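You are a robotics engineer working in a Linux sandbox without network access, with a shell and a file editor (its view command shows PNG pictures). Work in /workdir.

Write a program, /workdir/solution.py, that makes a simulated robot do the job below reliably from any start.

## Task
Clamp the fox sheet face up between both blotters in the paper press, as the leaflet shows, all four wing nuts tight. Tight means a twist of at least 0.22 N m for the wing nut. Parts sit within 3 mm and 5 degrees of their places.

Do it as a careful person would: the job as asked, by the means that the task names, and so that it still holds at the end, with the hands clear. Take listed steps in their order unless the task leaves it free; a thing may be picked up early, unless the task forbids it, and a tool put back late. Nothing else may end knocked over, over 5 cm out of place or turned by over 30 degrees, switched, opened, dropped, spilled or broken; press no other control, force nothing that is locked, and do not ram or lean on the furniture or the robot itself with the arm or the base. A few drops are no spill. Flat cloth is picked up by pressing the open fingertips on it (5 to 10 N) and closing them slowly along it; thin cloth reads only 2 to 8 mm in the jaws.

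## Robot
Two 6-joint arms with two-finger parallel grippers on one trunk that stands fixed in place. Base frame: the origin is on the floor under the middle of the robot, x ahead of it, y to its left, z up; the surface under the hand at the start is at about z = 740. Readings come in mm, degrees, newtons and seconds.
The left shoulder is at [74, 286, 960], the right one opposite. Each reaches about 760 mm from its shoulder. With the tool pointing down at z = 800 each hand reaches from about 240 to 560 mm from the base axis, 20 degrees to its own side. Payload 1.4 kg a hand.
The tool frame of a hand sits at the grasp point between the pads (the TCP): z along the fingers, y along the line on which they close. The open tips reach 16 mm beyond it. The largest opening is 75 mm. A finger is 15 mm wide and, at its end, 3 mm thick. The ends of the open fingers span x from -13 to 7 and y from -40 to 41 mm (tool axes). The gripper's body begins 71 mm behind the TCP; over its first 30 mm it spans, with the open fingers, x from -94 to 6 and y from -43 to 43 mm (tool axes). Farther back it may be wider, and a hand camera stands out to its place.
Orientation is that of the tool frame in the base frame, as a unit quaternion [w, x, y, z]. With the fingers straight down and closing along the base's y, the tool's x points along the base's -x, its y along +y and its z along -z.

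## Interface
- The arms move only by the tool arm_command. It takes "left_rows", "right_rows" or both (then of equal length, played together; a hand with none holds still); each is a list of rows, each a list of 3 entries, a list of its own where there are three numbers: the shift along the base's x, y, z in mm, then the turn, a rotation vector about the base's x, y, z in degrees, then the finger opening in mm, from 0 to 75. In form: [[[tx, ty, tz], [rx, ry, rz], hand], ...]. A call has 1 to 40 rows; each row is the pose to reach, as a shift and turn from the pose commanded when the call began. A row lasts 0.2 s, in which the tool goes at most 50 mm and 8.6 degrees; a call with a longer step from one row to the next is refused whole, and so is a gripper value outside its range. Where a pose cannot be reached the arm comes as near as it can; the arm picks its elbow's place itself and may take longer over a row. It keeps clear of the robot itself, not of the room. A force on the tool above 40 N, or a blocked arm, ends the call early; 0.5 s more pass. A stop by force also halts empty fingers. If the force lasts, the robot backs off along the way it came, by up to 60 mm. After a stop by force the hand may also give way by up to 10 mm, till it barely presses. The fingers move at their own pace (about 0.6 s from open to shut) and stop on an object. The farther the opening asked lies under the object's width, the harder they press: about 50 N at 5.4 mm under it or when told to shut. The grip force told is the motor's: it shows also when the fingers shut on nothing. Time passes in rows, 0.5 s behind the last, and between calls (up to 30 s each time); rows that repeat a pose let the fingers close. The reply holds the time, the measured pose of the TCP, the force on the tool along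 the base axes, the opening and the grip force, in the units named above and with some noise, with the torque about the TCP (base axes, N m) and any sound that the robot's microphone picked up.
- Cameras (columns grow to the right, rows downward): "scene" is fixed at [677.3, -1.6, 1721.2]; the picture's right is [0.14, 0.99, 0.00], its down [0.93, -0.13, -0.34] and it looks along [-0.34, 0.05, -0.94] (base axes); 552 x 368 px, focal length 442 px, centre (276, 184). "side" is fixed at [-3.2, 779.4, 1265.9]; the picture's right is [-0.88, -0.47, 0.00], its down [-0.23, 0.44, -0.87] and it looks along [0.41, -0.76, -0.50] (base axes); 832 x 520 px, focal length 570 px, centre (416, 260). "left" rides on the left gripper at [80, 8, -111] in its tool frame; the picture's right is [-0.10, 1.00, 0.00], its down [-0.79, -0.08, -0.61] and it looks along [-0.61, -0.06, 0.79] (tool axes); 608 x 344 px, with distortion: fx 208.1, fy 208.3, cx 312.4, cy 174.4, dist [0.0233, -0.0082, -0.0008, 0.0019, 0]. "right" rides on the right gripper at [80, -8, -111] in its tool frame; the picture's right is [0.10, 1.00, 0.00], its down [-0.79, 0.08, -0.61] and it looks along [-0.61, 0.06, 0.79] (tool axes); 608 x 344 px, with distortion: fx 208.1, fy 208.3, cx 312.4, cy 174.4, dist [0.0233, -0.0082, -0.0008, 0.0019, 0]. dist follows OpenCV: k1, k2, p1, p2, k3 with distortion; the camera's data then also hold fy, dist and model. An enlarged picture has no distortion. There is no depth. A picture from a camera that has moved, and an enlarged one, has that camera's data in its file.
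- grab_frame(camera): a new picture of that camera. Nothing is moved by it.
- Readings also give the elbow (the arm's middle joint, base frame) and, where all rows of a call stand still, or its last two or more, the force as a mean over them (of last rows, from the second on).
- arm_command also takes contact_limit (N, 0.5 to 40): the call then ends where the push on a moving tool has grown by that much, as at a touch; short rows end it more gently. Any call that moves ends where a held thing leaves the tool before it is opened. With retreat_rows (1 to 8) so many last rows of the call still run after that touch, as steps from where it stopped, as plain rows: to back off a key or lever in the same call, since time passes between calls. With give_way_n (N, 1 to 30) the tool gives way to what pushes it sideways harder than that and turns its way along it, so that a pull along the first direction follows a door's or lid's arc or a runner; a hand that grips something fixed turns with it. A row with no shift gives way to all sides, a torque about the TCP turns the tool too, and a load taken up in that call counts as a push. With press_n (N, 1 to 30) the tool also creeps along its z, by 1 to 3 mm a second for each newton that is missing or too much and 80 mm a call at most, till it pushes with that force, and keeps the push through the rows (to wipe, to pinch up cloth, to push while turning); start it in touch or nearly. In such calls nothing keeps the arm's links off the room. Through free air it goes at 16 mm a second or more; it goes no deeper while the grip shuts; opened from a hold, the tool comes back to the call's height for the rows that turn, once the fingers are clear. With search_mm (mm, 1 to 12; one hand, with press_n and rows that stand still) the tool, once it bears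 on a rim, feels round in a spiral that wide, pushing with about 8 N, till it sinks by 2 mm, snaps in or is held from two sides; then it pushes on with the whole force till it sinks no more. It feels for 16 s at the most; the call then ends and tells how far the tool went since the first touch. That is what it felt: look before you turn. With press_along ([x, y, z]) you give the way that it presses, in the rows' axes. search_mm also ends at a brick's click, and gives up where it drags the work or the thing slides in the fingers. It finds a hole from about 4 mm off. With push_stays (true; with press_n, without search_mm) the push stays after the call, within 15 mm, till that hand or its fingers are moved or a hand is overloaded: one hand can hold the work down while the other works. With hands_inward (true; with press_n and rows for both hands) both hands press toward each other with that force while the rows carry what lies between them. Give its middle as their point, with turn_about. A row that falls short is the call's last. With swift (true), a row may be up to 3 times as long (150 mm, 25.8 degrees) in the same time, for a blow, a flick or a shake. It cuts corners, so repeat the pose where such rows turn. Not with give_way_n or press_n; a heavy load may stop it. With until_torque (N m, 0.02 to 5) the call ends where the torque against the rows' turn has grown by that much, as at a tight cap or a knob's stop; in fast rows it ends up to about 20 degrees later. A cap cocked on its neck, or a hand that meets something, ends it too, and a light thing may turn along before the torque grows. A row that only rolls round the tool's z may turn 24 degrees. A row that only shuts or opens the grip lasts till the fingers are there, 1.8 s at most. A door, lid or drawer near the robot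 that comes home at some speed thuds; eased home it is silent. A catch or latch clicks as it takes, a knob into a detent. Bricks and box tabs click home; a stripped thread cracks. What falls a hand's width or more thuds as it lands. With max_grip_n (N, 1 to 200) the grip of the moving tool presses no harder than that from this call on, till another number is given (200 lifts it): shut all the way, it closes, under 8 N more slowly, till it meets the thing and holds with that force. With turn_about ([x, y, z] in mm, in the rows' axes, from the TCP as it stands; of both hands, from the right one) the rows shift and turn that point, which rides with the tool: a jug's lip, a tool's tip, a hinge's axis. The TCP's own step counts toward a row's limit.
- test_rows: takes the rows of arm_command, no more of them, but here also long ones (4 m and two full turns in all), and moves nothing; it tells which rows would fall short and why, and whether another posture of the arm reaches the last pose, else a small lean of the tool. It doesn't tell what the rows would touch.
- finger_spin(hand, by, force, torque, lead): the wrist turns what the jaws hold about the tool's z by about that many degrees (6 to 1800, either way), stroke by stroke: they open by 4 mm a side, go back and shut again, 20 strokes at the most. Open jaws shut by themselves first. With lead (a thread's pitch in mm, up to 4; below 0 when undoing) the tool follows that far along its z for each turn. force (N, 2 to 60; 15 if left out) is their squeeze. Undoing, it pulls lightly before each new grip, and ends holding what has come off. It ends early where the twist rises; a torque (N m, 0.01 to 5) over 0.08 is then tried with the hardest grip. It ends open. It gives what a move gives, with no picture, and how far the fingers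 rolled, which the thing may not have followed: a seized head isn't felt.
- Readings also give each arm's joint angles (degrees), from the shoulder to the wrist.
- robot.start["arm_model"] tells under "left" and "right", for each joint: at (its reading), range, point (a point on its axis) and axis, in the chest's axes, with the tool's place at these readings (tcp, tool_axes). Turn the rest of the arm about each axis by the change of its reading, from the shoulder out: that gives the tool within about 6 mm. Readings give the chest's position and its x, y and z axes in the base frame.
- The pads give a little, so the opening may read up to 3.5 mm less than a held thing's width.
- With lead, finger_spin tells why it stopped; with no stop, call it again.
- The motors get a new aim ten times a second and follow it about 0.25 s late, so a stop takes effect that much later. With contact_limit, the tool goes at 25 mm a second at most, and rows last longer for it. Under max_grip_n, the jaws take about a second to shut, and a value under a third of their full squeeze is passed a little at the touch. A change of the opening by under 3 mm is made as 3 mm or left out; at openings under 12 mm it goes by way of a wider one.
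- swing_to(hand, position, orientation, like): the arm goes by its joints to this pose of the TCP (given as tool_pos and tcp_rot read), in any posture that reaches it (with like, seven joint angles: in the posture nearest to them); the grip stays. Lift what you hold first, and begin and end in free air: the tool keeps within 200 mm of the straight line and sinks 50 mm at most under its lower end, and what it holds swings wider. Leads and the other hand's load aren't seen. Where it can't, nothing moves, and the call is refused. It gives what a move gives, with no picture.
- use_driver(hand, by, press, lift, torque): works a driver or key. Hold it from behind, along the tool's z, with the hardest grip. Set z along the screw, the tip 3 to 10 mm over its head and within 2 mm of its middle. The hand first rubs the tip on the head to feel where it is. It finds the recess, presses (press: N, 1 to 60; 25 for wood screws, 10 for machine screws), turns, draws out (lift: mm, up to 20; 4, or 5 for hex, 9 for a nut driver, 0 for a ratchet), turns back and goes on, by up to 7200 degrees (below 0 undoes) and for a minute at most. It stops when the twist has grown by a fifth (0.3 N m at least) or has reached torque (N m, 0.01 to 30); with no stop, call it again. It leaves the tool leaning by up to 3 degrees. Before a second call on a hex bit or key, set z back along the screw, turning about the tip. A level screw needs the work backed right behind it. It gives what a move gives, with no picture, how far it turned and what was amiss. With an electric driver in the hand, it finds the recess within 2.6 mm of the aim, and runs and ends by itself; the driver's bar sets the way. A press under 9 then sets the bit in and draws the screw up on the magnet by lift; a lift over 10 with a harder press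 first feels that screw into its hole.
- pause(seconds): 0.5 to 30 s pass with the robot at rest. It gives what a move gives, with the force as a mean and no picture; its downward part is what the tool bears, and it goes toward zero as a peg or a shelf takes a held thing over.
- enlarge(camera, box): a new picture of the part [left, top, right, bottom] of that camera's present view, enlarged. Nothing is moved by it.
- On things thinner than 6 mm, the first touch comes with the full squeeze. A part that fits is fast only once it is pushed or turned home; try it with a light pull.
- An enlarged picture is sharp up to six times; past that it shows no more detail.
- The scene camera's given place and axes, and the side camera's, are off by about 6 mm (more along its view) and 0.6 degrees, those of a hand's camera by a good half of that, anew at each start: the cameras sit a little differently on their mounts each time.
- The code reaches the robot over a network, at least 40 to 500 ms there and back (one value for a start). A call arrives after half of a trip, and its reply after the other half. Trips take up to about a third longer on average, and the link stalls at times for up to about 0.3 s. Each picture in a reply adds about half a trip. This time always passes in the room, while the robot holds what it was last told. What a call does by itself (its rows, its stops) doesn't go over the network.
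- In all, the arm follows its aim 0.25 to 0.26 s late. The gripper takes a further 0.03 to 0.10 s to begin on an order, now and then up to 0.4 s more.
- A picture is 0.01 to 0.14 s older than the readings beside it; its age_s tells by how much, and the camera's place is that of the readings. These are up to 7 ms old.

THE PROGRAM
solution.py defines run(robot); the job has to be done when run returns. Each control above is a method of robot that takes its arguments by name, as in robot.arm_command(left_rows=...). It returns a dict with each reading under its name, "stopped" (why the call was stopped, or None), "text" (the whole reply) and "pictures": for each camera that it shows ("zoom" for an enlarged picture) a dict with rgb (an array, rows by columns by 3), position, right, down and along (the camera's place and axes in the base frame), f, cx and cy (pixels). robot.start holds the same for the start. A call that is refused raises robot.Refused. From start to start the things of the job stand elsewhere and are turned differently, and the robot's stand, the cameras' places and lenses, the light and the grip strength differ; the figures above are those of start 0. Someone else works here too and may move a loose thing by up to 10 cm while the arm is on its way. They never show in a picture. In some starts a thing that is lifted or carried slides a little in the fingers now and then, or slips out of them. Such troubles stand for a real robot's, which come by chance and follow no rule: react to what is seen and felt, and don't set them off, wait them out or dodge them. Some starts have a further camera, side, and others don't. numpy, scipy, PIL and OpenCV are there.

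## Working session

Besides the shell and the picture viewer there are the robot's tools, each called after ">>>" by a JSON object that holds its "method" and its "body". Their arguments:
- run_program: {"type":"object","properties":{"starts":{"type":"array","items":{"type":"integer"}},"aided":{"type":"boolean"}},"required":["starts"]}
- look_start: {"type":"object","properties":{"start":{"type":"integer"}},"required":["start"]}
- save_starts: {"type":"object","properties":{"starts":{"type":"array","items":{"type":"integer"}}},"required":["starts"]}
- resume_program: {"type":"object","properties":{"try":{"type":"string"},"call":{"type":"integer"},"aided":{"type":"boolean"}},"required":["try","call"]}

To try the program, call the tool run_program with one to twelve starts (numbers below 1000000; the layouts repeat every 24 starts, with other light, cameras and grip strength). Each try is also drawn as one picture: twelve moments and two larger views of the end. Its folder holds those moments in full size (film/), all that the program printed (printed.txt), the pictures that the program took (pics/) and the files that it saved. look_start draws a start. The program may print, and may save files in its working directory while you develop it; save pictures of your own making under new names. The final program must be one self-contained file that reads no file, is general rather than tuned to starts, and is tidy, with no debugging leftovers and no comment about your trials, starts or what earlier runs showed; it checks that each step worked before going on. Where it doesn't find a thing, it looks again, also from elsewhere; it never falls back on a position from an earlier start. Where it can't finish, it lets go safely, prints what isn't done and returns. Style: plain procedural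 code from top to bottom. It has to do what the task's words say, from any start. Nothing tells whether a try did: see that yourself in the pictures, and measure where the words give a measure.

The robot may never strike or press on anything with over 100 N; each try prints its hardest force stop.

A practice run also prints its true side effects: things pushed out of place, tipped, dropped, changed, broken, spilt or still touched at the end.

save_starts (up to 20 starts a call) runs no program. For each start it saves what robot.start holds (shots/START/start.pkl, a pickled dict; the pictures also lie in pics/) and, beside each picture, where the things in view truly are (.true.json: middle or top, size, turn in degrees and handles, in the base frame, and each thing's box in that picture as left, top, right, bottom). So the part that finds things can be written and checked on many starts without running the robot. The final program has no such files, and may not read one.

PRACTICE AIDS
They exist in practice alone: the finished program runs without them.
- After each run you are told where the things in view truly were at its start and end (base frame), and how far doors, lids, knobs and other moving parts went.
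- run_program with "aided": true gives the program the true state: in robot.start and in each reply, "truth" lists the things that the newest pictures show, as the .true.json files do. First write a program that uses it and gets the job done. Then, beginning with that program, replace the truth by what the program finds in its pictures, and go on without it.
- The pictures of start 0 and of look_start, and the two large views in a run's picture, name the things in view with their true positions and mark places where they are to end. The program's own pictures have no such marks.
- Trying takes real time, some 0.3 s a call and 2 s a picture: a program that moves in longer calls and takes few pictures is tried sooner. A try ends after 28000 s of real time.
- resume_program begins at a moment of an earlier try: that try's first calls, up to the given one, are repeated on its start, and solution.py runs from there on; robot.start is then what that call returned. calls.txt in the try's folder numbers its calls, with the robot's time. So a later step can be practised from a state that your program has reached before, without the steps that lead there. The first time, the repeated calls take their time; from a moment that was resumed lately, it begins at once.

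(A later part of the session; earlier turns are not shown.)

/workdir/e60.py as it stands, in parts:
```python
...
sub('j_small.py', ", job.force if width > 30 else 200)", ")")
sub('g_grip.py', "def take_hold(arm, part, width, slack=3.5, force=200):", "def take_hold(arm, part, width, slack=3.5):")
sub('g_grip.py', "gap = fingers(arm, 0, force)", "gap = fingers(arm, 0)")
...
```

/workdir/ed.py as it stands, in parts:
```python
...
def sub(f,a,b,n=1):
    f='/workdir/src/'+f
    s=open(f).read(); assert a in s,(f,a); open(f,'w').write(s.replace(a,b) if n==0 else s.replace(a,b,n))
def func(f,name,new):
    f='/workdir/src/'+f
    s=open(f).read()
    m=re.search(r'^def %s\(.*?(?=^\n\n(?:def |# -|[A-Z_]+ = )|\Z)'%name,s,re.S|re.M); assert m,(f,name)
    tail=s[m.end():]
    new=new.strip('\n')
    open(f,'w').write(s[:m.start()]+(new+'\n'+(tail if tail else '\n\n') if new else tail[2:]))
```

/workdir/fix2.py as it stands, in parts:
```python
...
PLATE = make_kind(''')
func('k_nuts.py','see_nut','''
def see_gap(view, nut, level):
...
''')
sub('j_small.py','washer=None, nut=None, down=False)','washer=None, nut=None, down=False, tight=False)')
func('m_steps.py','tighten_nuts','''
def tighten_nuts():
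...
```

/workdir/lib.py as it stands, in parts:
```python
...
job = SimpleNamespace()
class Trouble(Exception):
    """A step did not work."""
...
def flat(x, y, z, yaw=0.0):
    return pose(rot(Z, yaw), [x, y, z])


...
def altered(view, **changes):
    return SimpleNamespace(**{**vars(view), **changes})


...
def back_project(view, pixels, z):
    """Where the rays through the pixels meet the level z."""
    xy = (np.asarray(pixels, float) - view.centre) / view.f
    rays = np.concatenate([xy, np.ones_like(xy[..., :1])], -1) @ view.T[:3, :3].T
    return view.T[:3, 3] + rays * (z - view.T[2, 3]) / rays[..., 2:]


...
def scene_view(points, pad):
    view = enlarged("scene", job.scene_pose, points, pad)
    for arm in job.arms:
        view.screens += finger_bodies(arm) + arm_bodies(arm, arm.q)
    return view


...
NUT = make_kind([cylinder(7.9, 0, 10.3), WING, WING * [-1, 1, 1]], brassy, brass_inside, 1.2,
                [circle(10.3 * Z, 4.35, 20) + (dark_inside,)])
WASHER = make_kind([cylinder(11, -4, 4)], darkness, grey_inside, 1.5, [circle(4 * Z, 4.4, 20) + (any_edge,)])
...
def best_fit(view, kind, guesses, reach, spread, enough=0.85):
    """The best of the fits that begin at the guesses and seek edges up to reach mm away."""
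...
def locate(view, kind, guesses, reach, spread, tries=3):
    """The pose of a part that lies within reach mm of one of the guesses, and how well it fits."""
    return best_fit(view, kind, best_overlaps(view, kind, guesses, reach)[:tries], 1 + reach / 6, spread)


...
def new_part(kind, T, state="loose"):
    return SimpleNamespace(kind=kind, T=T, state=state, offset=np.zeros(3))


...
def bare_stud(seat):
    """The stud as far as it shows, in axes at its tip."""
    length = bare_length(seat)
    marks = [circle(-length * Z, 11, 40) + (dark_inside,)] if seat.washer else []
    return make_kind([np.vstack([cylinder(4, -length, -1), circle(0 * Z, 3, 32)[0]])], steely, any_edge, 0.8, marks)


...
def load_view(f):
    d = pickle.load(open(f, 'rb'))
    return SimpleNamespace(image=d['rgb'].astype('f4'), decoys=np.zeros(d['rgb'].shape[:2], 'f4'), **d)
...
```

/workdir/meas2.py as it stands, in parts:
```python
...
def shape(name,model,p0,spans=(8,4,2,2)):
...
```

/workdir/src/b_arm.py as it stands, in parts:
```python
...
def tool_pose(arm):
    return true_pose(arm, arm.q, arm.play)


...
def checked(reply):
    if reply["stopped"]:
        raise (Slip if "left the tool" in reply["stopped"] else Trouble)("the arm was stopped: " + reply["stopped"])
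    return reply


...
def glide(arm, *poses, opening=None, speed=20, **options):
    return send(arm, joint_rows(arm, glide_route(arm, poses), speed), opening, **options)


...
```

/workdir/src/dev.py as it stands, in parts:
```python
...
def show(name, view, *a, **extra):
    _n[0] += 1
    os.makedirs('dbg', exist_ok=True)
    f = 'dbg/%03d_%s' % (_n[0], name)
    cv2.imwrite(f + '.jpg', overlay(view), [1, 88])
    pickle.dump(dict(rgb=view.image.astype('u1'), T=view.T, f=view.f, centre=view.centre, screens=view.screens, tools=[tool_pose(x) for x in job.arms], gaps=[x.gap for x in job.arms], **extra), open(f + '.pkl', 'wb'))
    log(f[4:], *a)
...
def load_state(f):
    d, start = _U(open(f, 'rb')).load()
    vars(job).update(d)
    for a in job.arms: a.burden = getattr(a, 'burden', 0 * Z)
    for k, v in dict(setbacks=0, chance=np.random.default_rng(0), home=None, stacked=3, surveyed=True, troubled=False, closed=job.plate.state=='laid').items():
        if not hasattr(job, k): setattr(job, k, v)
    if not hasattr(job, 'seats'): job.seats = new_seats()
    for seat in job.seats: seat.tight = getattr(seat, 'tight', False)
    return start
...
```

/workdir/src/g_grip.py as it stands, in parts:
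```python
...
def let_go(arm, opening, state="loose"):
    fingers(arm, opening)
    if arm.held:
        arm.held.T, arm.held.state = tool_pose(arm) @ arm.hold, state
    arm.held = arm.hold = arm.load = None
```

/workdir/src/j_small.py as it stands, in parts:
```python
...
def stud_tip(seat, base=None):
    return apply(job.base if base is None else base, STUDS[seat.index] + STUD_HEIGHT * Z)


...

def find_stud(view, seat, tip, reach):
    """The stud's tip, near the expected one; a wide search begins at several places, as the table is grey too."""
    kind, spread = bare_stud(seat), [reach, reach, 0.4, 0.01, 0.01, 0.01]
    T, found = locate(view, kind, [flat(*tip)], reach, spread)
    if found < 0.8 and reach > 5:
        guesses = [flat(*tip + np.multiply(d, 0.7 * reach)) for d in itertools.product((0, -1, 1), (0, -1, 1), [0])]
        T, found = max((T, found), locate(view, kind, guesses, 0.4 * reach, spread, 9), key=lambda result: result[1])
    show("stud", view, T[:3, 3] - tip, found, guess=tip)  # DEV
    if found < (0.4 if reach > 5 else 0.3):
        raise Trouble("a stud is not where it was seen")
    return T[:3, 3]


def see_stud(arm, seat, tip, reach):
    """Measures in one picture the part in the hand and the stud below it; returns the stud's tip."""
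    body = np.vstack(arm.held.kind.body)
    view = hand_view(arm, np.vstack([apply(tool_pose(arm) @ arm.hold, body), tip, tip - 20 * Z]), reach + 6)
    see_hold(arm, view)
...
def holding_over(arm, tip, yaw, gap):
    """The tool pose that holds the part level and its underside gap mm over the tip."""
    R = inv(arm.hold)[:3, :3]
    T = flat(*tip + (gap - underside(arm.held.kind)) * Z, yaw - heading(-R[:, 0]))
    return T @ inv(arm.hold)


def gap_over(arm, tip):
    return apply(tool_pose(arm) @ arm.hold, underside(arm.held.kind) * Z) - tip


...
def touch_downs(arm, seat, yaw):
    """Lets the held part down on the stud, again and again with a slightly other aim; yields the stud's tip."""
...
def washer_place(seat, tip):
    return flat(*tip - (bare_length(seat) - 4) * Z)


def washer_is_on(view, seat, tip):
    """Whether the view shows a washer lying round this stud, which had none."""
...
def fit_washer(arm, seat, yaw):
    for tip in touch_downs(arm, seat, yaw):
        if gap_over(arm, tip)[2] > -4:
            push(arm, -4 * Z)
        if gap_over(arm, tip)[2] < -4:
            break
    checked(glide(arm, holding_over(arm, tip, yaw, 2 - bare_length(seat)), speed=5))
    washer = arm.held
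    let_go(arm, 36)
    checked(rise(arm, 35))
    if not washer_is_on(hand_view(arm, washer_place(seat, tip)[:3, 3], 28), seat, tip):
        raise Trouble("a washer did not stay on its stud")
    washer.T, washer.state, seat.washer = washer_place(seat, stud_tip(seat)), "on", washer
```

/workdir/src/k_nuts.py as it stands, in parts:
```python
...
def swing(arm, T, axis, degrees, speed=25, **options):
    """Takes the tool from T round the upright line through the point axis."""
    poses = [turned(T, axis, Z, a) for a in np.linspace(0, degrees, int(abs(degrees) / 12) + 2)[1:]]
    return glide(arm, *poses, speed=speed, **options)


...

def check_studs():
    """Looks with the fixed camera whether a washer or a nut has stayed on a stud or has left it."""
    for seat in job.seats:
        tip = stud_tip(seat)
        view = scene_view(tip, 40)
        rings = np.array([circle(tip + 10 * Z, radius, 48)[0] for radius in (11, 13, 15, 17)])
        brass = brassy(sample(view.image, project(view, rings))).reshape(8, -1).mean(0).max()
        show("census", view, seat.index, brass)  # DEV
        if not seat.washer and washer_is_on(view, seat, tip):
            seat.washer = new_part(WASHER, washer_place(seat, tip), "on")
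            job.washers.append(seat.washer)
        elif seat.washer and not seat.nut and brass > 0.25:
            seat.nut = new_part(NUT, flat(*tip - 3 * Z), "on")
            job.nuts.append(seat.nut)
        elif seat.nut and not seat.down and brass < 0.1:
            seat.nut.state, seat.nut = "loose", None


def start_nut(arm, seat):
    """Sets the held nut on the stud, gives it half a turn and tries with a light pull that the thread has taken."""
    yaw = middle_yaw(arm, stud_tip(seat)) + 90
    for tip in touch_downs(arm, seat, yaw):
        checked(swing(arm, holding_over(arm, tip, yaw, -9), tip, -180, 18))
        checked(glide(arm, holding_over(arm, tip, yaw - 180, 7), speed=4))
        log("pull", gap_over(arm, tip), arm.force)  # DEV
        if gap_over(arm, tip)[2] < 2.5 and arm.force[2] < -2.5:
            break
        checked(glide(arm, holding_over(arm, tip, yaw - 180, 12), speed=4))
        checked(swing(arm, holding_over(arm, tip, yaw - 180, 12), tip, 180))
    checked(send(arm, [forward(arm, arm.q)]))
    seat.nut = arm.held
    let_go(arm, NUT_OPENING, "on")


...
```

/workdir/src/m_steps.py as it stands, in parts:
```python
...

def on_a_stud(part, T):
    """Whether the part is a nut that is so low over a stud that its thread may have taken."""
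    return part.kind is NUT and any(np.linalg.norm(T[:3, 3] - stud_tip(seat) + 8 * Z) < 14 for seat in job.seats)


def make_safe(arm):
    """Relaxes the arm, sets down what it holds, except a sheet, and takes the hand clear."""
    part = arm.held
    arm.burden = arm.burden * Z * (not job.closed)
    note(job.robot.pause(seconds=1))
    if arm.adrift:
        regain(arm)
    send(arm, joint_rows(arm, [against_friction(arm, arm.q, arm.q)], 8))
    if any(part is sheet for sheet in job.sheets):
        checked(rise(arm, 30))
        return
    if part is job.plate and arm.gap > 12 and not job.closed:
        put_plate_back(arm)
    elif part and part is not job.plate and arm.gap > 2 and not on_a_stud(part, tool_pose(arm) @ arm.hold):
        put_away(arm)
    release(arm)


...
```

View /workdir/pics/m.png

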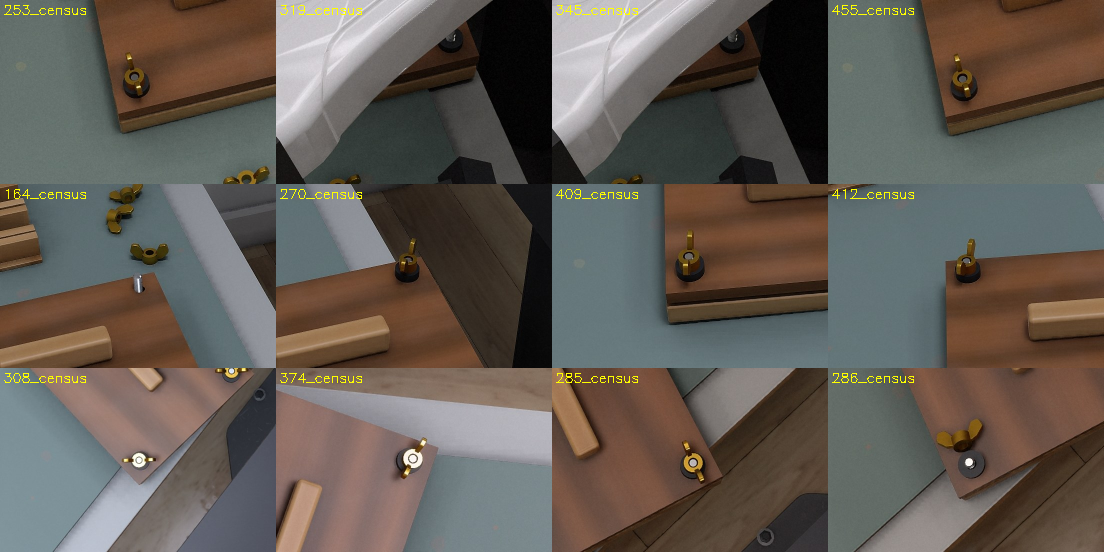

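```bash
cd /workdir && cat > t75.py <<'E'
from off import *
import pickle
rows=pickle.load(open('t72.pkl','rb'));R0=np.load('t74.npy')
rng=np.random.default_rng(0)
for (d,n,b),r in zip(rows,R0):
    odd=b>0.1 and r[1]<0.62
    if not odd and rng.random()>0.03: continue
    if 'start150' in d and int(n[:3])>300: continue
    v=load_view(d+'/dbg/'+n+'.pkl')
    tip=back_project(v,np.array(v.image.shape[1::-1])/2,805.)
    guesses=[flat(*tip-6*Z,yaw) for yaw in range(0,180,15)]
    T,found=locate(v,NUT,guesses,11,[10,10,0.02,0.02,0.02,8])
    seat=SimpleNamespace(washer=True)
    B,fb=locate(v,bare_stud(seat),[flat(*tip)],11,[10,10,0.4,.01,.01,.01])
    print('ODD' if odd else '   ',d[5:],n,'b %.2f old %.2f nut %.2f off %4.1f bare %.2f off %4.1f'%(b,r[1],found,np.linalg.norm((T[:3,3]-tip)[:2]),fb,np.linalg.norm((B[:3,3]-tip)[:2])))
E
python3 t75.py
```

```text
Traceback (most recent call last):
  File "/workdir/t75.py", line 14, in <module>
    B,fb=locate(v,bare_stud(seat),[flat(*tip)],11,[10,10,0.4,.01,.01,.01])
                  ~~~~~~~~~^^^^^^
  File "/workdir/lib.py", line 2273, in bare_stud
    length = bare_length(seat)
  File "/workdir/lib.py", line 2268, in bare_length
    return STUD_HEIGHT - stack_height(3) - PLATE_THICK - (8 if seat.washer else 0)
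                         ~~~~~~~~~~~~^^^
  File "/workdir/lib.py", line 1517, in stack_height
    return sum(2 * sheet.kind.half[2] for sheet in job.sheets[:count])
                                                   ^^^^^^^^^^
AttributeError: 'types.SimpleNamespace' object has no attribute 'sheets'
```

```bash
cd /workdir && sed -i "s/^rng=np/load_state('runs\/076_start150\/state_washers.pkl')\nrng=np/" t75.py && python3 t75.py
```

```text
    060_start84 118_census b 0.00 old 0.00 nut 0.04 off  9.9 bare 0.49 off  2.8
    060_start85 100_census b 0.00 old 0.00 nut 0.08 off  3.3 bare 0.59 off  1.3
    060_start85 180_census b 0.00 old 0.00 nut 0.07 off  7.7 bare 0.50 off  2.4
    060_start87 319_census b 0.80 old 0.89 nut 0.88 off  3.2 bare 0.48 off  5.1
    060_start87 376_census b 0.00 old 0.00 nut 0.08 off 13.3 bare 0.71 off  1.8
    060_start88 088_census b 0.00 old 0.00 nut 0.04 off  8.5 bare 0.40 off  1.0
    060_start90 313_census b 0.50 old 0.83 nut 0.83 off  5.7 bare 0.48 off  6.1
ODD 060_start91 253_census b 0.38 old 0.31 nut 0.92 off 12.9 bare 0.54 off 13.7
ODD 060_start91 302_census b 0.38 old 0.29 nut 0.93 off 12.5 bare 0.50 off 12.9
ODD 060_start91 319_census b 0.45 old 0.00 nut 0.00 off  9.9 bare 0.00 off 15.3
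ODD 060_start91 322_census b 0.36 old 0.00 nut 0.00 off  1.1 bare 0.00 off  8.8
ODD 060_start91 332_census b 0.48 old 0.00 nut 0.00 off  7.4 bare 0.00 off 10.9
ODD 060_start91 335_census b 0.16 old 0.00 nut 0.00 off 12.0 bare 0.00 off  5.9
ODD 060_start91 345_census b 0.58 old 0.00 nut 0.00 off  0.0 bare 0.00 off 12.9
ODD 060_start91 358_census b 0.49 old 0.00 nut 0.00 off  6.7 bare 0.00 off 10.6
ODD 060_start91 361_census b 0.15 old 0.00 nut 0.00 off 11.3 bare 0.00 off 14.2
ODD 060_start91 380_census b 0.50 old 0.38 nut 0.94 off 11.1 bare 0.51 off 12.0
ODD 060_start91 397_census b 0.57 old 0.00 nut 0.00 off 11.3 bare 0.00 off 14.5
ODD 060_start91 400_census b 0.12 old 0.00 nut 0.00 off 11.1 bare 0.00 off 10.9
ODD 060_start91 423_census b 0.48 old 0.00 nut 0.00 off  2.2 bare 0.00 off 11.9
ODD 060_start91 426_census b 0.13 old 0.00 nut 0.00 off 10.1 bare 0.00 off 12.4
ODD 060_start91 455_census b 0.55 old 0.38 nut 0.92 off 11.1 bare 0.49 off 12.1
ODD 060_start91 457_census b 0.12 old 0.12 nut 0.07 off  6.0 bare 0.78 off  9.3
ODD 060_start91 468_census b 0.50 old 0.00 nut 0.00 off  6.1 bare 0.00 off  8.5
ODD 060_start91 471_census b 0.12 old 0.00 nut 0.00 off 12.9 bare 0.00 off 12.4
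ODD 060_start91 481_census b 0.55 old 0.00 nut 0.00 off  5.4 bare 0.00 off  9.7
ODD 060_start91 484_census b 0.15 old 0.00 nut 0.00 off  9.5 bare 0.00 off 13.1
    060_start92 143_census b 0.00 old 0.00 nut 0.03 off  9.4 bare 0.47 off  5.7
    060_start95 094_census b 0.00 old 0.00 nut 0.03 off 11.4 bare 0.47 off  0.7
    061_start100 1218_census b 0.00 old 0.00 nut 0.06 off  9.2 bare 0.40 off  7.9
    061_start101 305_census b 0.00 old 0.00 nut 0.09 off  9.4 bare 0.42 off  2.5
    061_start103 115_census b 0.04 old 0.00 nut 0.07 off 13.4 bare 0.61 off  2.0
    061_start106 184_census b 0.00 old 0.00 nut 0.08 off 10.0 bare 0.48 off  0.6
ODD 061_start98 166_census b 0.12 old 0.07 nut 0.07 off  1.8 bare 0.64 off  1.8
ODD 061_start99 144_census b 0.12 old 0.03 nut 0.03 off  8.7 bare 0.41 off  4.3
ODD 061_start99 147_census b 0.11 old 0.09 nut 0.07 off 13.2 bare 0.67 off  6.4
    064_start109 177_census b 0.00 old 0.00 nut 0.05 off  7.8 bare 0.51 off  2.1
    064_start110 147_census b 0.00 old 0.00 nut 0.07 off 12.9 bare 0.59 off  2.7
    064_start112 133_census b 0.00 old 0.00 nut 0.04 off 10.4 bare 0.71 off  3.4
ODD 064_start113 164_census b 0.50 old 0.17 nut 0.30 off 20.0 bare 0.46 off  6.9
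ODD 064_start113 269_census b 0.50 old 0.26 nut 0.38 off 14.8 bare 0.44 off 15.7
ODD 064_start113 270_census b 0.50 old 0.39 nut 0.87 off 18.1 bare 0.31 off 13.5
ODD 064_start113 409_census b 0.45 old 0.34 nut 0.94 off 15.5 bare 0.13 off 12.1
ODD 064_start113 411_census b 0.51 old 0.26 nut 0.94 off 13.5 bare 0.60 off 11.6
ODD 064_start113 412_census b 0.38 old 0.48 nut 0.96 off 15.1 bare 0.37 off 15.2
    064_start114 117_census b 0.00 old 0.00 nut 0.13 off 11.6 bare 0.36 off  6.1
    064_start114 172_census b 0.00 old 0.00 nut 0.10 off 10.5 bare 0.61 off  3.2
    064_start115 307_census b 0.95 old 0.89 nut 0.89 off  1.8 bare 0.69 off  2.9
ODD 064_start115 308_census b 0.88 old 0.60 nut 0.60 off  1.5 bare 0.36 off  4.8
    064_start116 380_census b 1.00 old 0.95 nut 0.95 off  1.6 bare 0.49 off  1.2
    064_start118 137_census b 0.05 old 0.00 nut 0.07 off  7.8 bare 0.79 off  1.4
    074_start121 088_census b 0.00 old 0.00 nut 0.13 off 15.6 bare 0.31 off  4.4
ODD 074_start123 166_census b 0.20 old 0.10 nut 0.09 off  3.0 bare 0.60 off  3.8
ODD 074_start123 167_census b 0.12 old 0.10 nut 0.11 off 11.8 bare 0.68 off  5.0
ODD 074_start123 228_census b 0.12 old 0.08 nut 0.10 off 10.0 bare 0.60 off  4.5
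    074_start133 302_census b 0.88 old 0.78 nut 0.78 off  5.4 bare 0.63 off  2.3
    074_start134 085_census b 0.00 old 0.00 nut 0.04 off 13.0 bare 0.45 off  3.7
    074_start136 091_census b 0.00 old 0.00 nut 0.05 off 10.4 bare 0.45 off  3.6
    074_start136 269_census b 1.00 old 0.94 nut 0.93 off  0.9 bare 0.59 off  1.4
    074_start137 181_census b 0.00 old 0.00 nut 0.06 off  2.1 bare 0.42 off  2.2
    074_start137 264_census b 0.65 old 0.86 nut 0.86 off  0.7 bare 0.41 off  1.5
ODD 074_start137 374_census b 0.77 old 0.59 nut 0.57 off  1.9 bare 0.41 off  5.6
ODD 074_start144 095_census b 0.12 old 0.07 nut 0.07 off 14.6 bare 0.51 off  2.1
    074_start149 193_census b 0.00 old 0.00 nut 0.07 off  5.4 bare 0.33 off  1.8
    076_start139 192_census b 0.00 old 0.00 nut 0.07 off  5.3 bare 0.90 off  2.7
    076_start139 334_census b 1.00 old 0.91 nut 0.91 off  0.4 bare 0.62 off  0.5
    076_start140 202_census b 0.00 old 0.00 nut 0.06 off 12.4 bare 0.70 off  2.3
    076_start146 144_census b 0.00 old 0.00 nut 0.04 off 14.2 bare 0.69 off  5.1
    076_start146 307_census b 0.50 old 0.90 nut 0.90 off  5.2 bare 0.52 off  4.1
ODD 076_start147 137_census b 0.12 old 0.07 nut 0.07 off  8.1 bare 0.50 off  4.6
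    076_start150 284_census b 0.50 old 0.95 nut 0.95 off  2.6 bare 0.45 off  3.7
ODD 076_start150 286_census b 0.50 old 0.18 nut 0.22 off 10.3 bare 0.49 off  4.0
ODD 076_start150 292_census b 0.50 old 0.18 nut 0.20 off 10.0 bare 0.52 off  4.0
ODD 076_start150 298_census b 0.50 old 0.14 nut 0.24 off 11.4 bare 0.56 off  4.0
```

```bash
cd /workdir && python3 - <<'E'
from ed import *
func('j_small.py','find_stud','''
def find_stud(view, seat, tip, reach):
    """The stud's tip, near the expected one; a wide search begins at several places, as the table is grey too."""
    view = altered(view, image=view.image * np.clip(90 / (np.percentile(view.image[..., 2], 97) + 1), 1, 3.5))
    kind, spread = bare_stud(seat), [reach, reach, 0.4, 0.01, 0.01, 0.01]
    results = [locate(view, kind, [flat(*tip)], reach, spread)]
    if results[0][1] < 0.8 and reach > 5:
        guesses = [flat(*tip + np.multiply(d, 0.7 * reach)) for d in itertools.product((0, -1, 1), (0, -1, 1), [0])]
        results.append(locate(view, kind, guesses, 0.4 * reach, spread, 9))
    elif results[0][1] < 0.8:
        results.append(best_fit(view, kind, [flat(*tip)], 1.5, spread))
    T, found = max(results, key=lambda result: result[1])
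    show("stud", view, T[:3, 3] - tip, found, guess=tip)  # DEV
    if found < (0.4 if reach > 5 else 0.3):
        raise Trouble("a stud is not where it was seen")
    return T[:3, 3]
''')
func('k_nuts.py','check_studs','''
def check_studs():
    """Looks with the fixed camera whether a washer or a nut has stayed on a stud or has left it."""
    for seat in job.seats:
        tip = stud_tip(seat)
        view, guesses = scene_view(tip, 40), [flat(*tip - 6 * Z, yaw) for yaw in range(0, 180, 15)]
        upright = locate(view, NUT, guesses, 11, [10, 10, 0.02, 0.02, 0.02, 8])[1]
        show("census", view, seat.index, upright)  # DEV
        if not seat.washer and washer_is_on(view, seat, tip):
            seat.washer = new_part(WASHER, washer_place(seat, tip), "on")
            job.washers.append(seat.washer)
        elif seat.washer and not seat.nut and upright > 0.45:
            seat.nut = new_part(NUT, flat(*tip - 3 * Z), "on")
            job.nuts.append(seat.nut)
        elif seat.nut and not seat.down and upright < 0.3:
            seat.nut.state, seat.nut = "loose", None
''')
sub('k_nuts.py','''    for tip in touch_downs(arm, seat, yaw):
        checked(swing(arm, holding_over(arm, tip, yaw, -9), tip, -180, 18))''','''    for tip in touch_downs(arm, seat, yaw):
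        arm.threading = True
        checked(swing(arm, holding_over(arm, tip, yaw, -9), tip, -180, 18))''')
sub('k_nuts.py','''        checked(glide(arm, holding_over(arm, tip, yaw - 180, 12), speed=4))
''','''        checked(glide(arm, holding_over(arm, tip, yaw - 180, 12), speed=4))
        arm.threading = gap_over(arm, tip)[2] < 4
''')
func('m_steps.py','on_a_stud','')
sub('m_steps.py','''arm.gap > 2 and not on_a_stud(part, tool_pose(arm) @ arm.hold):''','''arm.gap > 2 and not arm.threading:''')
sub('g_grip.py','''    arm.held = arm.hold = arm.load = None
''','''    arm.held, arm.hold, arm.load, arm.threading = None, None, None, False
''')
sub('dev.py','''    for a in job.arms: a.burden = getattr(a, 'burden', 0 * Z)''','''    for a in job.arms: a.burden = getattr(a, 'burden', 0 * Z); a.threading = getattr(a, 'threading', False)''')
E
grep -n "def make_arm" -A10 src/b_arm.py; grep -n "\.held = \|\.held, " src/*.py; sed -n '/snapshot sheets\|PLAN/,/snapshot plate/p' runs/076_start140/log.txt | grep -v ">>" | cut -c1-170 | tail -50
```

```text
102:def make_arm(name):
103-    start = job.robot.start
104-    first_axis = start["arm_model"][name]["point"][0]
105-    T = read_pose(start, name)
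106-    arm = SimpleNamespace(name=name, side=1 if name == "left" else -1, command=T, errors=np.zeros(21),
107-                          root=np.add(start["chest position"], [first_axis[0], first_axis[1], 0]),
108-                          mount=inv(T) @ camera_pose(start["pictures"][name]), play=0.0,
109-                          opening=75.0, held=None, hold=None, load=None, burden=0 * Z, sag=np.zeros(6),
110-                          adrift=False, calibrated=False)
111-    arm.q = read_joints(arm, start)
112-    return arm
src/g_grip.py:94:    arm.held, arm.hold, part.state = part, inv(tool_pose(arm)) @ part.T, "held"
src/g_grip.py:113:    arm.held, arm.hold, arm.load, arm.threading = None, None, None, False
src/h_sheets.py:130:    sheet, expected, pinch = arm.held, tool_pose(arm) @ arm.hold, apply(tool_pose(arm), 10 * Z)
src/h_sheets.py:173:    sheet, low = arm.held, easing_down(place, arm.held.kind, arm.hold, tilt)
[488 #332] 112_plate [-0.12  0.18  0.06 -0.   -0.    0.08] 0.80
[488 #332] hover [-0.52 -0.43 -0.71 -0.59  0.78 -0.21] [-0.08 -0.03 -0.01  0.08  0.17  0.14]
[491 #333] lower 1.17 [ 1.87 -0.11 31.07  0.57 -0.94  0.25] [-0.5 -0.1  0.5]
[497 #334] lower -1.52 [ 9.43 -1.84 28.38  0.55 -2.94  0.24] [-0.1 -1.3  0.8]
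[500 #336] 113_inhand [-2.09  1.33  0.23 -0.18  3.38  0.26] 0.93
[502 #338] 114_plate [-0.42 -1.01 -0.    0.   -0.   -0.3 ] 0.83
[502 #338] hover [-0.12  0.57 -0.82  0.05  0.08  0.24] [-0.1  -0.   -0.01  0.09  0.17  0.14]
[505 #339] lower -0.21 [-1.71  0.15 29.69  0.06  0.04 -0.29] [ 0.7 -2.2  0.9]
[514 #340] lower -1.31 [ 7.82 -2.21 28.59  0.11 -2.62 -0.53] [-0.5  1.  -1.4]
[517 #341] TROUBLE lay_plate Trouble('the plate does not go on the studs') 
[517 #341] snapshot trouble341
[521 #344] regain left False [-12.57   6.85 -20.71   1.99   3.67  -0.62]
[540 #354] regain left False [ 0.23 -0.18 -0.25  0.   -0.03 -0.03]
[544 #357] 115_base [470.  384.  770.5] 0.33
[544 #358] 116_base [456.   30.  770.5] 0.88
[544 #360] 117_plate [474.41 389.46 750.17] 1.00
[544 #362] 118_small [482. 222.] 0.71 [483.72 220.8  752.  ] 0.64 0.86
[544 #363] 119_small [436. 226.] 0.60 [437.2  225.44 752.  ] 0.64 0.84
[544 #364] 120_small [248. 252.] 0.57 [249.09 251.41 744.09] 0.13 0.87
[544 #365] 121_small [314. 226.] 0.56 [316.18 225.16 752.02] 0.54 0.85
[544 #367] 122_small [ 320. -272.] 0.68 [ 330.04 -269.86  755.57] 90.44 0.98
[544 #368] 123_small [ 300. -208.] 0.67 [ 310.26 -203.28  755.72] 89.30 1.00
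[544 #369] 124_small [ 316. -100.] 0.57 [316.68 -98.6  748.01] 0.50 0.99
[544 #370] 125_small [ 318. -164.] 0.55 [ 317.   -160.65  747.95] 0.35 0.99
[544 #370] plate room 12.53
[544 #370] PLAN left [ 0.5   0.   -0.87]
[554 #371] regain left False [-0.19 -0.59 -0.38 -0.18  0.06 -0.08]
[558 #373] 126_plate [-2.4   7.39  0.13  0.21  0.17  0.32] 1.00
[564 #377] gap 21.80 22.00
[567 #379] 127_inhand [ 0.4  -2.53 -0.47  0.53  0.16 -0.37] 0.94
[569 #380] regain left False [ -4.46  -3.6  -11.37  -0.96   1.42   0.05]
[573 #382] 128_plate [-1.63 -3.6  -0.02  0.   -0.   -0.39] 0.86
[576 #384] 129_inhand [-0.14  3.18  0.39  0.15 -0.02  0.76] 0.93
[579 #388] 130_plate [ 0.94 -1.45  0.   -0.   -0.   -0.55] 0.86
[579 #388] hover [-0.19  1.48  0.2   0.06 -0.34  0.89] [ 0.11  0.14 -0.1  -0.05  0.08  0.01]
[581 #390] 131_plate [-0.08 -0.05 -0.   -0.   -0.    0.02] 0.88
[581 #390] hover [ 0.32 -0.63  0.26 -0.43 -0.34  0.7 ] [ 0.11  0.14 -0.1  -0.06  0.04  0.01]
[581 #391] 132_plate [-0.12 -0.04 -0.    0.   -0.    0.  ] 0.89
[581 #391] hover [ 0.45 -0.59  0.26 -0.43 -0.34  0.7 ] [ 0.11  0.14 -0.1  -0.06  0.04  0.01]
[581 #392] 133_plate [-0.06  0.02 -0.    0.   -0.   -0.01] 0.89
[581 #392] hover [ 0.5  -0.62  0.26 -0.43 -0.34  0.71] [ 0.11  0.14 -0.1  -0.06  0.04  0.01]
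[585 #393] lower -0.99 [-0.9   0.48 28.91  0.38  0.4  -0.84] [ 0.1 -0.8  1.3]
[589 #394] lower -13.75 [-0.52 -0.09 16.15  0.15  0.28 -0.57] [-0.3  0.5 -3.5]
[594 #396] seat -0.60 16.15 0.80 [-0.4  0.6 -1.7]
[599 #398] seat -0.20 0.80 0.32 [-0.5 -0.3  2.6]
[604 #400] seat 0.40 0.32 1.17 [0.1 0.1 6.8]
[604 #401] 134_inhand [-0.43  1.6  -0.25 -0.06  0.54  0.52] 0.80
[604 #401] seated? 0.92
[609 #405] regain left False [ 0.17  0.19 -0.35 -0.01  0.01  0.03]
[614 #406] snapshot plate
```

```bash
cd /workdir && sed -i 's/adrift=False, calibrated=False)/adrift=False, threading=False, calibrated=False)/' src/b_arm.py && cat peek.py && cp peek.py solution.py && sed -n '1,/PLAN/p' runs/076_start140/log.txt | grep -v ">>" | cut -c1-170 | tail -12; sed -n '/PLAN/,/#332/p' runs/076_start140/log.txt | grep  "lower\|seat" | cut -c1-150
```

```text
import numpy as np
def run(robot):
    s=robot.start
    print({k:s[k] for k in s if k.startswith('right') and k[6:] in('tool_pos','tcp_rot','wrist_force','finger_gap')})
    for cam in ('right','side','scene'):
        try: r=robot.grab_frame(camera=cam)
        except Exception as e: continue
        for t in r.get('truth',[]):
            if t['name'] in('blotter','fox sheet') and cam=='right': print(cam,t['name'],t['centre'],t['yaw'],t.get('tilt'))
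    r=robot.enlarge(camera='right',box=[150,60,470,300])
[85 #59] regain right False [-0.73 -0.39 -1.18 -0.11  0.07  0.04]
[90 #62] 022_cal 1.00
[90 #62] tips [ 0.61  2.04 -1.22  0.24 -0.11  0.12] 1.00
[92 #63] regain right False [ 0.18  0.61  0.92  0.07 -0.16  0.07]
[96 #66] 023_cal 0.99
[96 #66] tips [ 0.6   2.07 -1.37  0.26 -0.15  0.18] 1.00
[96 #66] cal right 5 5 [-0.45  0.47 -0.08 -0.14  1.   -0.41 -0.   -0.03 -0.05  0.18  0.27 -0.   -8.76  9.9   2.18 -1.01 -2.53  1.11 -0.25  0.19  0.01] rms 0.58
[96 #66] snapshot cal
[98 #67] regain right False [ 0.   -0.31 -0.38  0.05  0.1  -0.03]
[103 #69] 024_sheet [-6.22  6.1  -1.25  0.14  0.07 -0.24] 0.99
[110 #73] gap 1.10 2.00
[112 #74] PLAN right 36 [-0.21 -0.98 -0.  ]
[410 #278] lower 4.13 [ 0.84 -1.33 34.03 -0.22 -0.11  0.12] [ 1.4 -0.5  1.6]
[414 #279] lower 0.71 [ 2.65 -0.68 30.61  0.02 -0.71  0.09] [ 1.6 -1.7  3.5]
[431 #295] lower 1.22 [-0.5   0.89 31.12  0.6  -0.87 -0.18] [-1.   1.4 -1.5]
[436 #296] lower -1.29 [ 3.1  -1.58 28.61 -0.01 -1.81 -0.34] [ 0.  -0.4  1.2]
[450 #308] lower 2.42 [-0.15  0.21 32.32  0.1  -1.07 -0.56] [-0.6  1.   0.7]
[458 #309] lower -1.20 [ 6.43 -2.76 28.7   0.19 -2.86 -1.09] [-0.8  1.1 -0.5]
[470 #318] lower 0.08 [-2.06  1.73 29.98  0.55 -0.41 -0.08] [ 0.8 -0.7  0. ]
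[475 #319] lower -1.67 [ 2.91  1.7  28.23  0.49 -1.95 -0.03] [-0.5 -0.2  0.8]
[585 #393] lower -0.99 [-0.9   0.48 28.91  0.38  0.4  -0.84] [ 0.1 -0.8  1.3]
[589 #394] lower -13.75 [-0.52 -0.09 16.15  0.15  0.28 -0.57] [-0.3  0.5 -3.5]
[594 #396] seat -0.60 16.15 0.80 [-0.4  0.6 -1.7]
[599 #398] seat -0.20 0.80 0.32 [-0.5 -0.3  2.6]
[604 #400] seat 0.40 0.32 1.17 [0.1 0.1 6.8]
[604 #401] seated? 0.92
[614 #409] 137_seated [ 1.49  0.29  0.    0.   -0.    0.  ] 0.17
[614 #410] 139_seated [ 1.6   2.22 -0.   -0.    0.   -0.  ] 0.20
[614 #411] 141_seated [ 0.98  0.93  0.    0.   -0.   -0.  ] 0.11
[614 #412] 143_seated [ 1.39  0.48  0.   -0.   -0.   -0.  ] 0.19
[661 #446] 158_seated [ 0.61 -2.84  0.    0.    0.   -0.  ] 0.58
[696 #471] 165_seated [ 0.4  -1.01  0.01 -0.   -0.   -0.  ] 0.86
[785 #538] 184_seated [ 1.46 -0.18  0.01 -0.   -0.   -0.  ] 0.98
[794 #546] 190_seated [ 3.28  1.91  0.    0.   -0.    0.  ] 0.32
[839 #581] 204_seated [ 0.34 -0.1   0.    0.    0.    0.  ] 0.01
[923 #636] 220_seated [-0.55 -2.    0.01 -0.   -0.   -0.  ] 0.86
```

>>> {"method": "resume_program", "body": {"try": "076_start140", "call": 394, "aided": true}}

```text
start 140: the program ran to its end; ended at 591 s after 4 calls; force stops 0; side effects: press lid is still touched; picture: runs/077_start140/film.png
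truly, at the start (base frame, mm): press base middle [466.0, 19.0, 776.0], turned -89.0 degrees; blotter middle [483.0, -208.0, 815.0], turned 90.0 degrees; fox sheet middle [483.0, -161.0, 805.0], turned -90.0 degrees; blotter middle [483.0, -258.0, 815.0], turned 90.0 degrees; press plate middle [481.0, 369.0, 767.0], turned -177.0 degrees; spacer washer middle [274.0, 245.0, 750.0], turned 97.0 degrees; spacer washer middle [493.0, 209.0, 752.0], turned 146.0 degrees; spacer washer middle [447.0, 212.0, 752.0], turned -120.0 degrees; spacer washer middle [326.0, 214.0, 752.0], turned 162.0 degrees; wing nut middle [326.0, -110.0, 758.0], turned 160.0 degrees; wing nut middle [326.0, -172.0, 758.0], turned 175.0 degrees; wing nut middle [309.0, -216.0, 756.0], turned -65.0 degrees; wing nut middle [327.0, -280.0, 756.0], turned -84.0 degrees; sheet holder middle [483.0, -210.0, 762.0], turned -90.0 degrees; press drawing board middle [438.0, 50.0, 744.0], turned -90.0 degrees
truly, at the end (base frame, mm): press base middle [462.0, 19.0, 776.0], turned -88.0 degrees; blotter middle [462.0, 20.0, 771.0], turned -88.0 degrees; fox sheet middle [463.0, 20.0, 772.0], turned -89.0 degrees; blotter middle [463.0, 19.0, 774.0], turned -90.0 degrees; press plate middle [461.0, 20.0, 810.0], turned 92.0 degrees; spacer washer middle [255.0, 239.0, 744.0], turned 109.0 degrees; spacer washer middle [489.0, 209.0, 752.0], turned 147.0 degrees; spacer washer middle [443.0, 214.0, 752.0], turned -121.0 degrees; spacer washer middle [322.0, 213.0, 752.0], turned 163.0 degrees; wing nut middle [324.0, -111.0, 758.0], turned 161.0 degrees; wing nut middle [324.0, -173.0, 758.0], turned 176.0 degrees; wing nut middle [308.0, -221.0, 756.0], turned -64.0 degrees; wing nut middle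 [327.0, -284.0, 756.0], turned -83.0 degrees; press drawing board middle [432.0, 50.0, 744.0], turned -89.0 degrees; sheet holder middle [481.0, -211.0, 762.0], turned -90.0 degrees; leaflet middle [738.0, 100.0, 873.0], turned -97.0 degrees
{'right_tool_pos': [82.4, -581.2, 1044.5], 'right_tcp_rot': [0.134, 0.664, 0.725, -0.124], 'right_wrist_force': [0.7, -0.7, 0.3], 'right_finger_gap': 23.7}
right blotter [462.0, 20.0, 771.0] -88.0 0
right fox sheet [463.0, 20.0, 772.0] -89.0 0
right blotter [463.0, 19.0, 774.0] -90.0 0
```

>>> {"method": "resume_program", "body": {"try": "076_start140", "call": 406, "aided": true}}

```text
start 140: the program ran to its end; ended at 616 s after 4 calls; force stops 0; side effects: none; picture: runs/078_start140/film.png
truly, at the start (base frame, mm): press base middle [466.0, 19.0, 776.0], turned -89.0 degrees; blotter middle [483.0, -208.0, 815.0], turned 90.0 degrees; fox sheet middle [483.0, -161.0, 805.0], turned -90.0 degrees; blotter middle [483.0, -258.0, 815.0], turned 90.0 degrees; press plate middle [481.0, 369.0, 767.0], turned -177.0 degrees; spacer washer middle [274.0, 245.0, 750.0], turned 97.0 degrees; spacer washer middle [493.0, 209.0, 752.0], turned 146.0 degrees; spacer washer middle [447.0, 212.0, 752.0], turned -120.0 degrees; spacer washer middle [326.0, 214.0, 752.0], turned 162.0 degrees; wing nut middle [326.0, -110.0, 758.0], turned 160.0 degrees; wing nut middle [326.0, -172.0, 758.0], turned 175.0 degrees; wing nut middle [309.0, -216.0, 756.0], turned -65.0 degrees; wing nut middle [327.0, -280.0, 756.0], turned -84.0 degrees; sheet holder middle [483.0, -210.0, 762.0], turned -90.0 degrees; press drawing board middle [438.0, 50.0, 744.0], turned -90.0 degrees
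truly, at the end (base frame, mm): press base middle [462.0, 19.0, 776.0], turned -88.0 degrees; press plate middle [461.0, 20.0, 794.0], turned 92.0 degrees; spacer washer middle [255.0, 239.0, 744.0], turned 109.0 degrees; spacer washer middle [489.0, 209.0, 752.0], turned 147.0 degrees; spacer washer middle [443.0, 214.0, 752.0], turned -121.0 degrees; spacer washer middle [322.0, 213.0, 752.0], turned 163.0 degrees; wing nut middle [324.0, -111.0, 758.0], turned 161.0 degrees; wing nut middle [324.0, -173.0, 758.0], turned 176.0 degrees; wing nut middle [308.0, -221.0, 756.0], turned -64.0 degrees; wing nut middle [327.0, -284.0, 756.0], turned -83.0 degrees; folded shirt middle [403.0, -695.0, 771.0], turned -89.0 degrees
{'right_tool_pos': [82.3, -581.0, 1044.3], 'right_tcp_rot': [0.134, 0.664, 0.725, -0.124], 'right_wrist_force': [0.6, -0.6, 0.2], 'right_finger_gap': 23.7}
right blotter [462.0, 20.0, 771.0] -88.0 0
right blotter [464.0, 20.0, 774.0] -90.0 0
```

```bash
cd /workdir && grep -l "TRUE" runs/*/log.txt | tail -30 | tr '\n' ' '; grep -n "snapshot\|TIGHTEN\|TROUBLE\|tow\|slide" runs/076_start140/log.txt | cut -c1-150 | head -50
```

```text
runs/056_start83/log.txt runs/057_start84/log.txt runs/057_start85/log.txt runs/057_start87/log.txt runs/057_start88/log.txt runs/057_start89/log.txt runs/057_start90/log.txt runs/057_start91/log.txt runs/057_start92/log.txt runs/057_start93/log.txt runs/057_start94/log.txt runs/057_start95/log.txt runs/058_start1/log.txt runs/058_start17/log.txt runs/058_start7/log.txt runs/059_start49/log.txt runs/059_start65/log.txt runs/059_start73/log.txt runs/060_start84/log.txt runs/060_start85/log.txt runs/060_start86/log.txt runs/060_start87/log.txt runs/060_start88/log.txt runs/060_start89/log.txt runs/060_start90/log.txt runs/060_start91/log.txt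 runs/060_start92/log.txt runs/060_start93/log.txt runs/060_start94/log.txt runs/060_start95/log.txt 51:[96 #66] snapshot cal
64:[139 #90] snapshot laid0
68:[139 #92] slide with right [ 50. -17.] 0.00 [ 0.38  0.27 -0.88] [ 29.13  48.27  -0.87 -75.46   2.01 -98.93] [-1.57  0.53  0.  ]
125:[244 #165] snapshot laid1
128:[244 #167] slide with right [  0. -34.] 0.60 [ 0.51  0.39 -0.77] [  28.4    38.21   24.22 -102.44    4.72  -72.75] [-1.15  2.3  -0.18]
163:[330 #220] snapshot laid2
167:[330 #222] slide with right [ 50. -34.] 0.11 [ 0.47  0.31 -0.83] [ 27.32  43.92  10.93 -88.93   2.81 -98.94] [-2.87  1.53 -1.73]
195:[375 #255] snapshot sheets
256:[517 #341] TROUBLE lay_plate Trouble('the plate does not go on the studs') 
257:[517 #341] snapshot trouble341
296:[614 #406] snapshot plate
485:[923 #636] snapshot washers
533:[1118 #710] snapshot down1
577:[1306 #782] snapshot down2
651:[1572 #905] snapshot down3
732:[1860 #1041] snapshot down4
747:[1909 #1062] TIGHTEN 0 1.61 False -2.00
759:[1950 #1080] TIGHTEN 2 0.62 False -2.73
771:[1987 #1094] TIGHTEN 1 0.97 False -1.88
781:[2014 #1104] TIGHTEN 3 0.94 False -8.84
795:[2061 #1121] TIGHTEN 0 0.95 False -2.71
807:[2098 #1135] TIGHTEN 2 0.00 False -1.52
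821:[2132 #1149] TIGHTEN 1 0.22 True 100.35
833:[2162 #1160] TIGHTEN 3 0.00 True 103.45
849:[2212 #1178] TIGHTEN 0 0.92 True 150.52
861:[2226 #1188] TIGHTEN 2 0.00 True 0.12
873:[2244 #1198] TIGHTEN 1 0.30 True 0.10
885:[2262 #1208] TIGHTEN 3 0.42 True 6.46
886:[2264 #1209] snapshot tight
```

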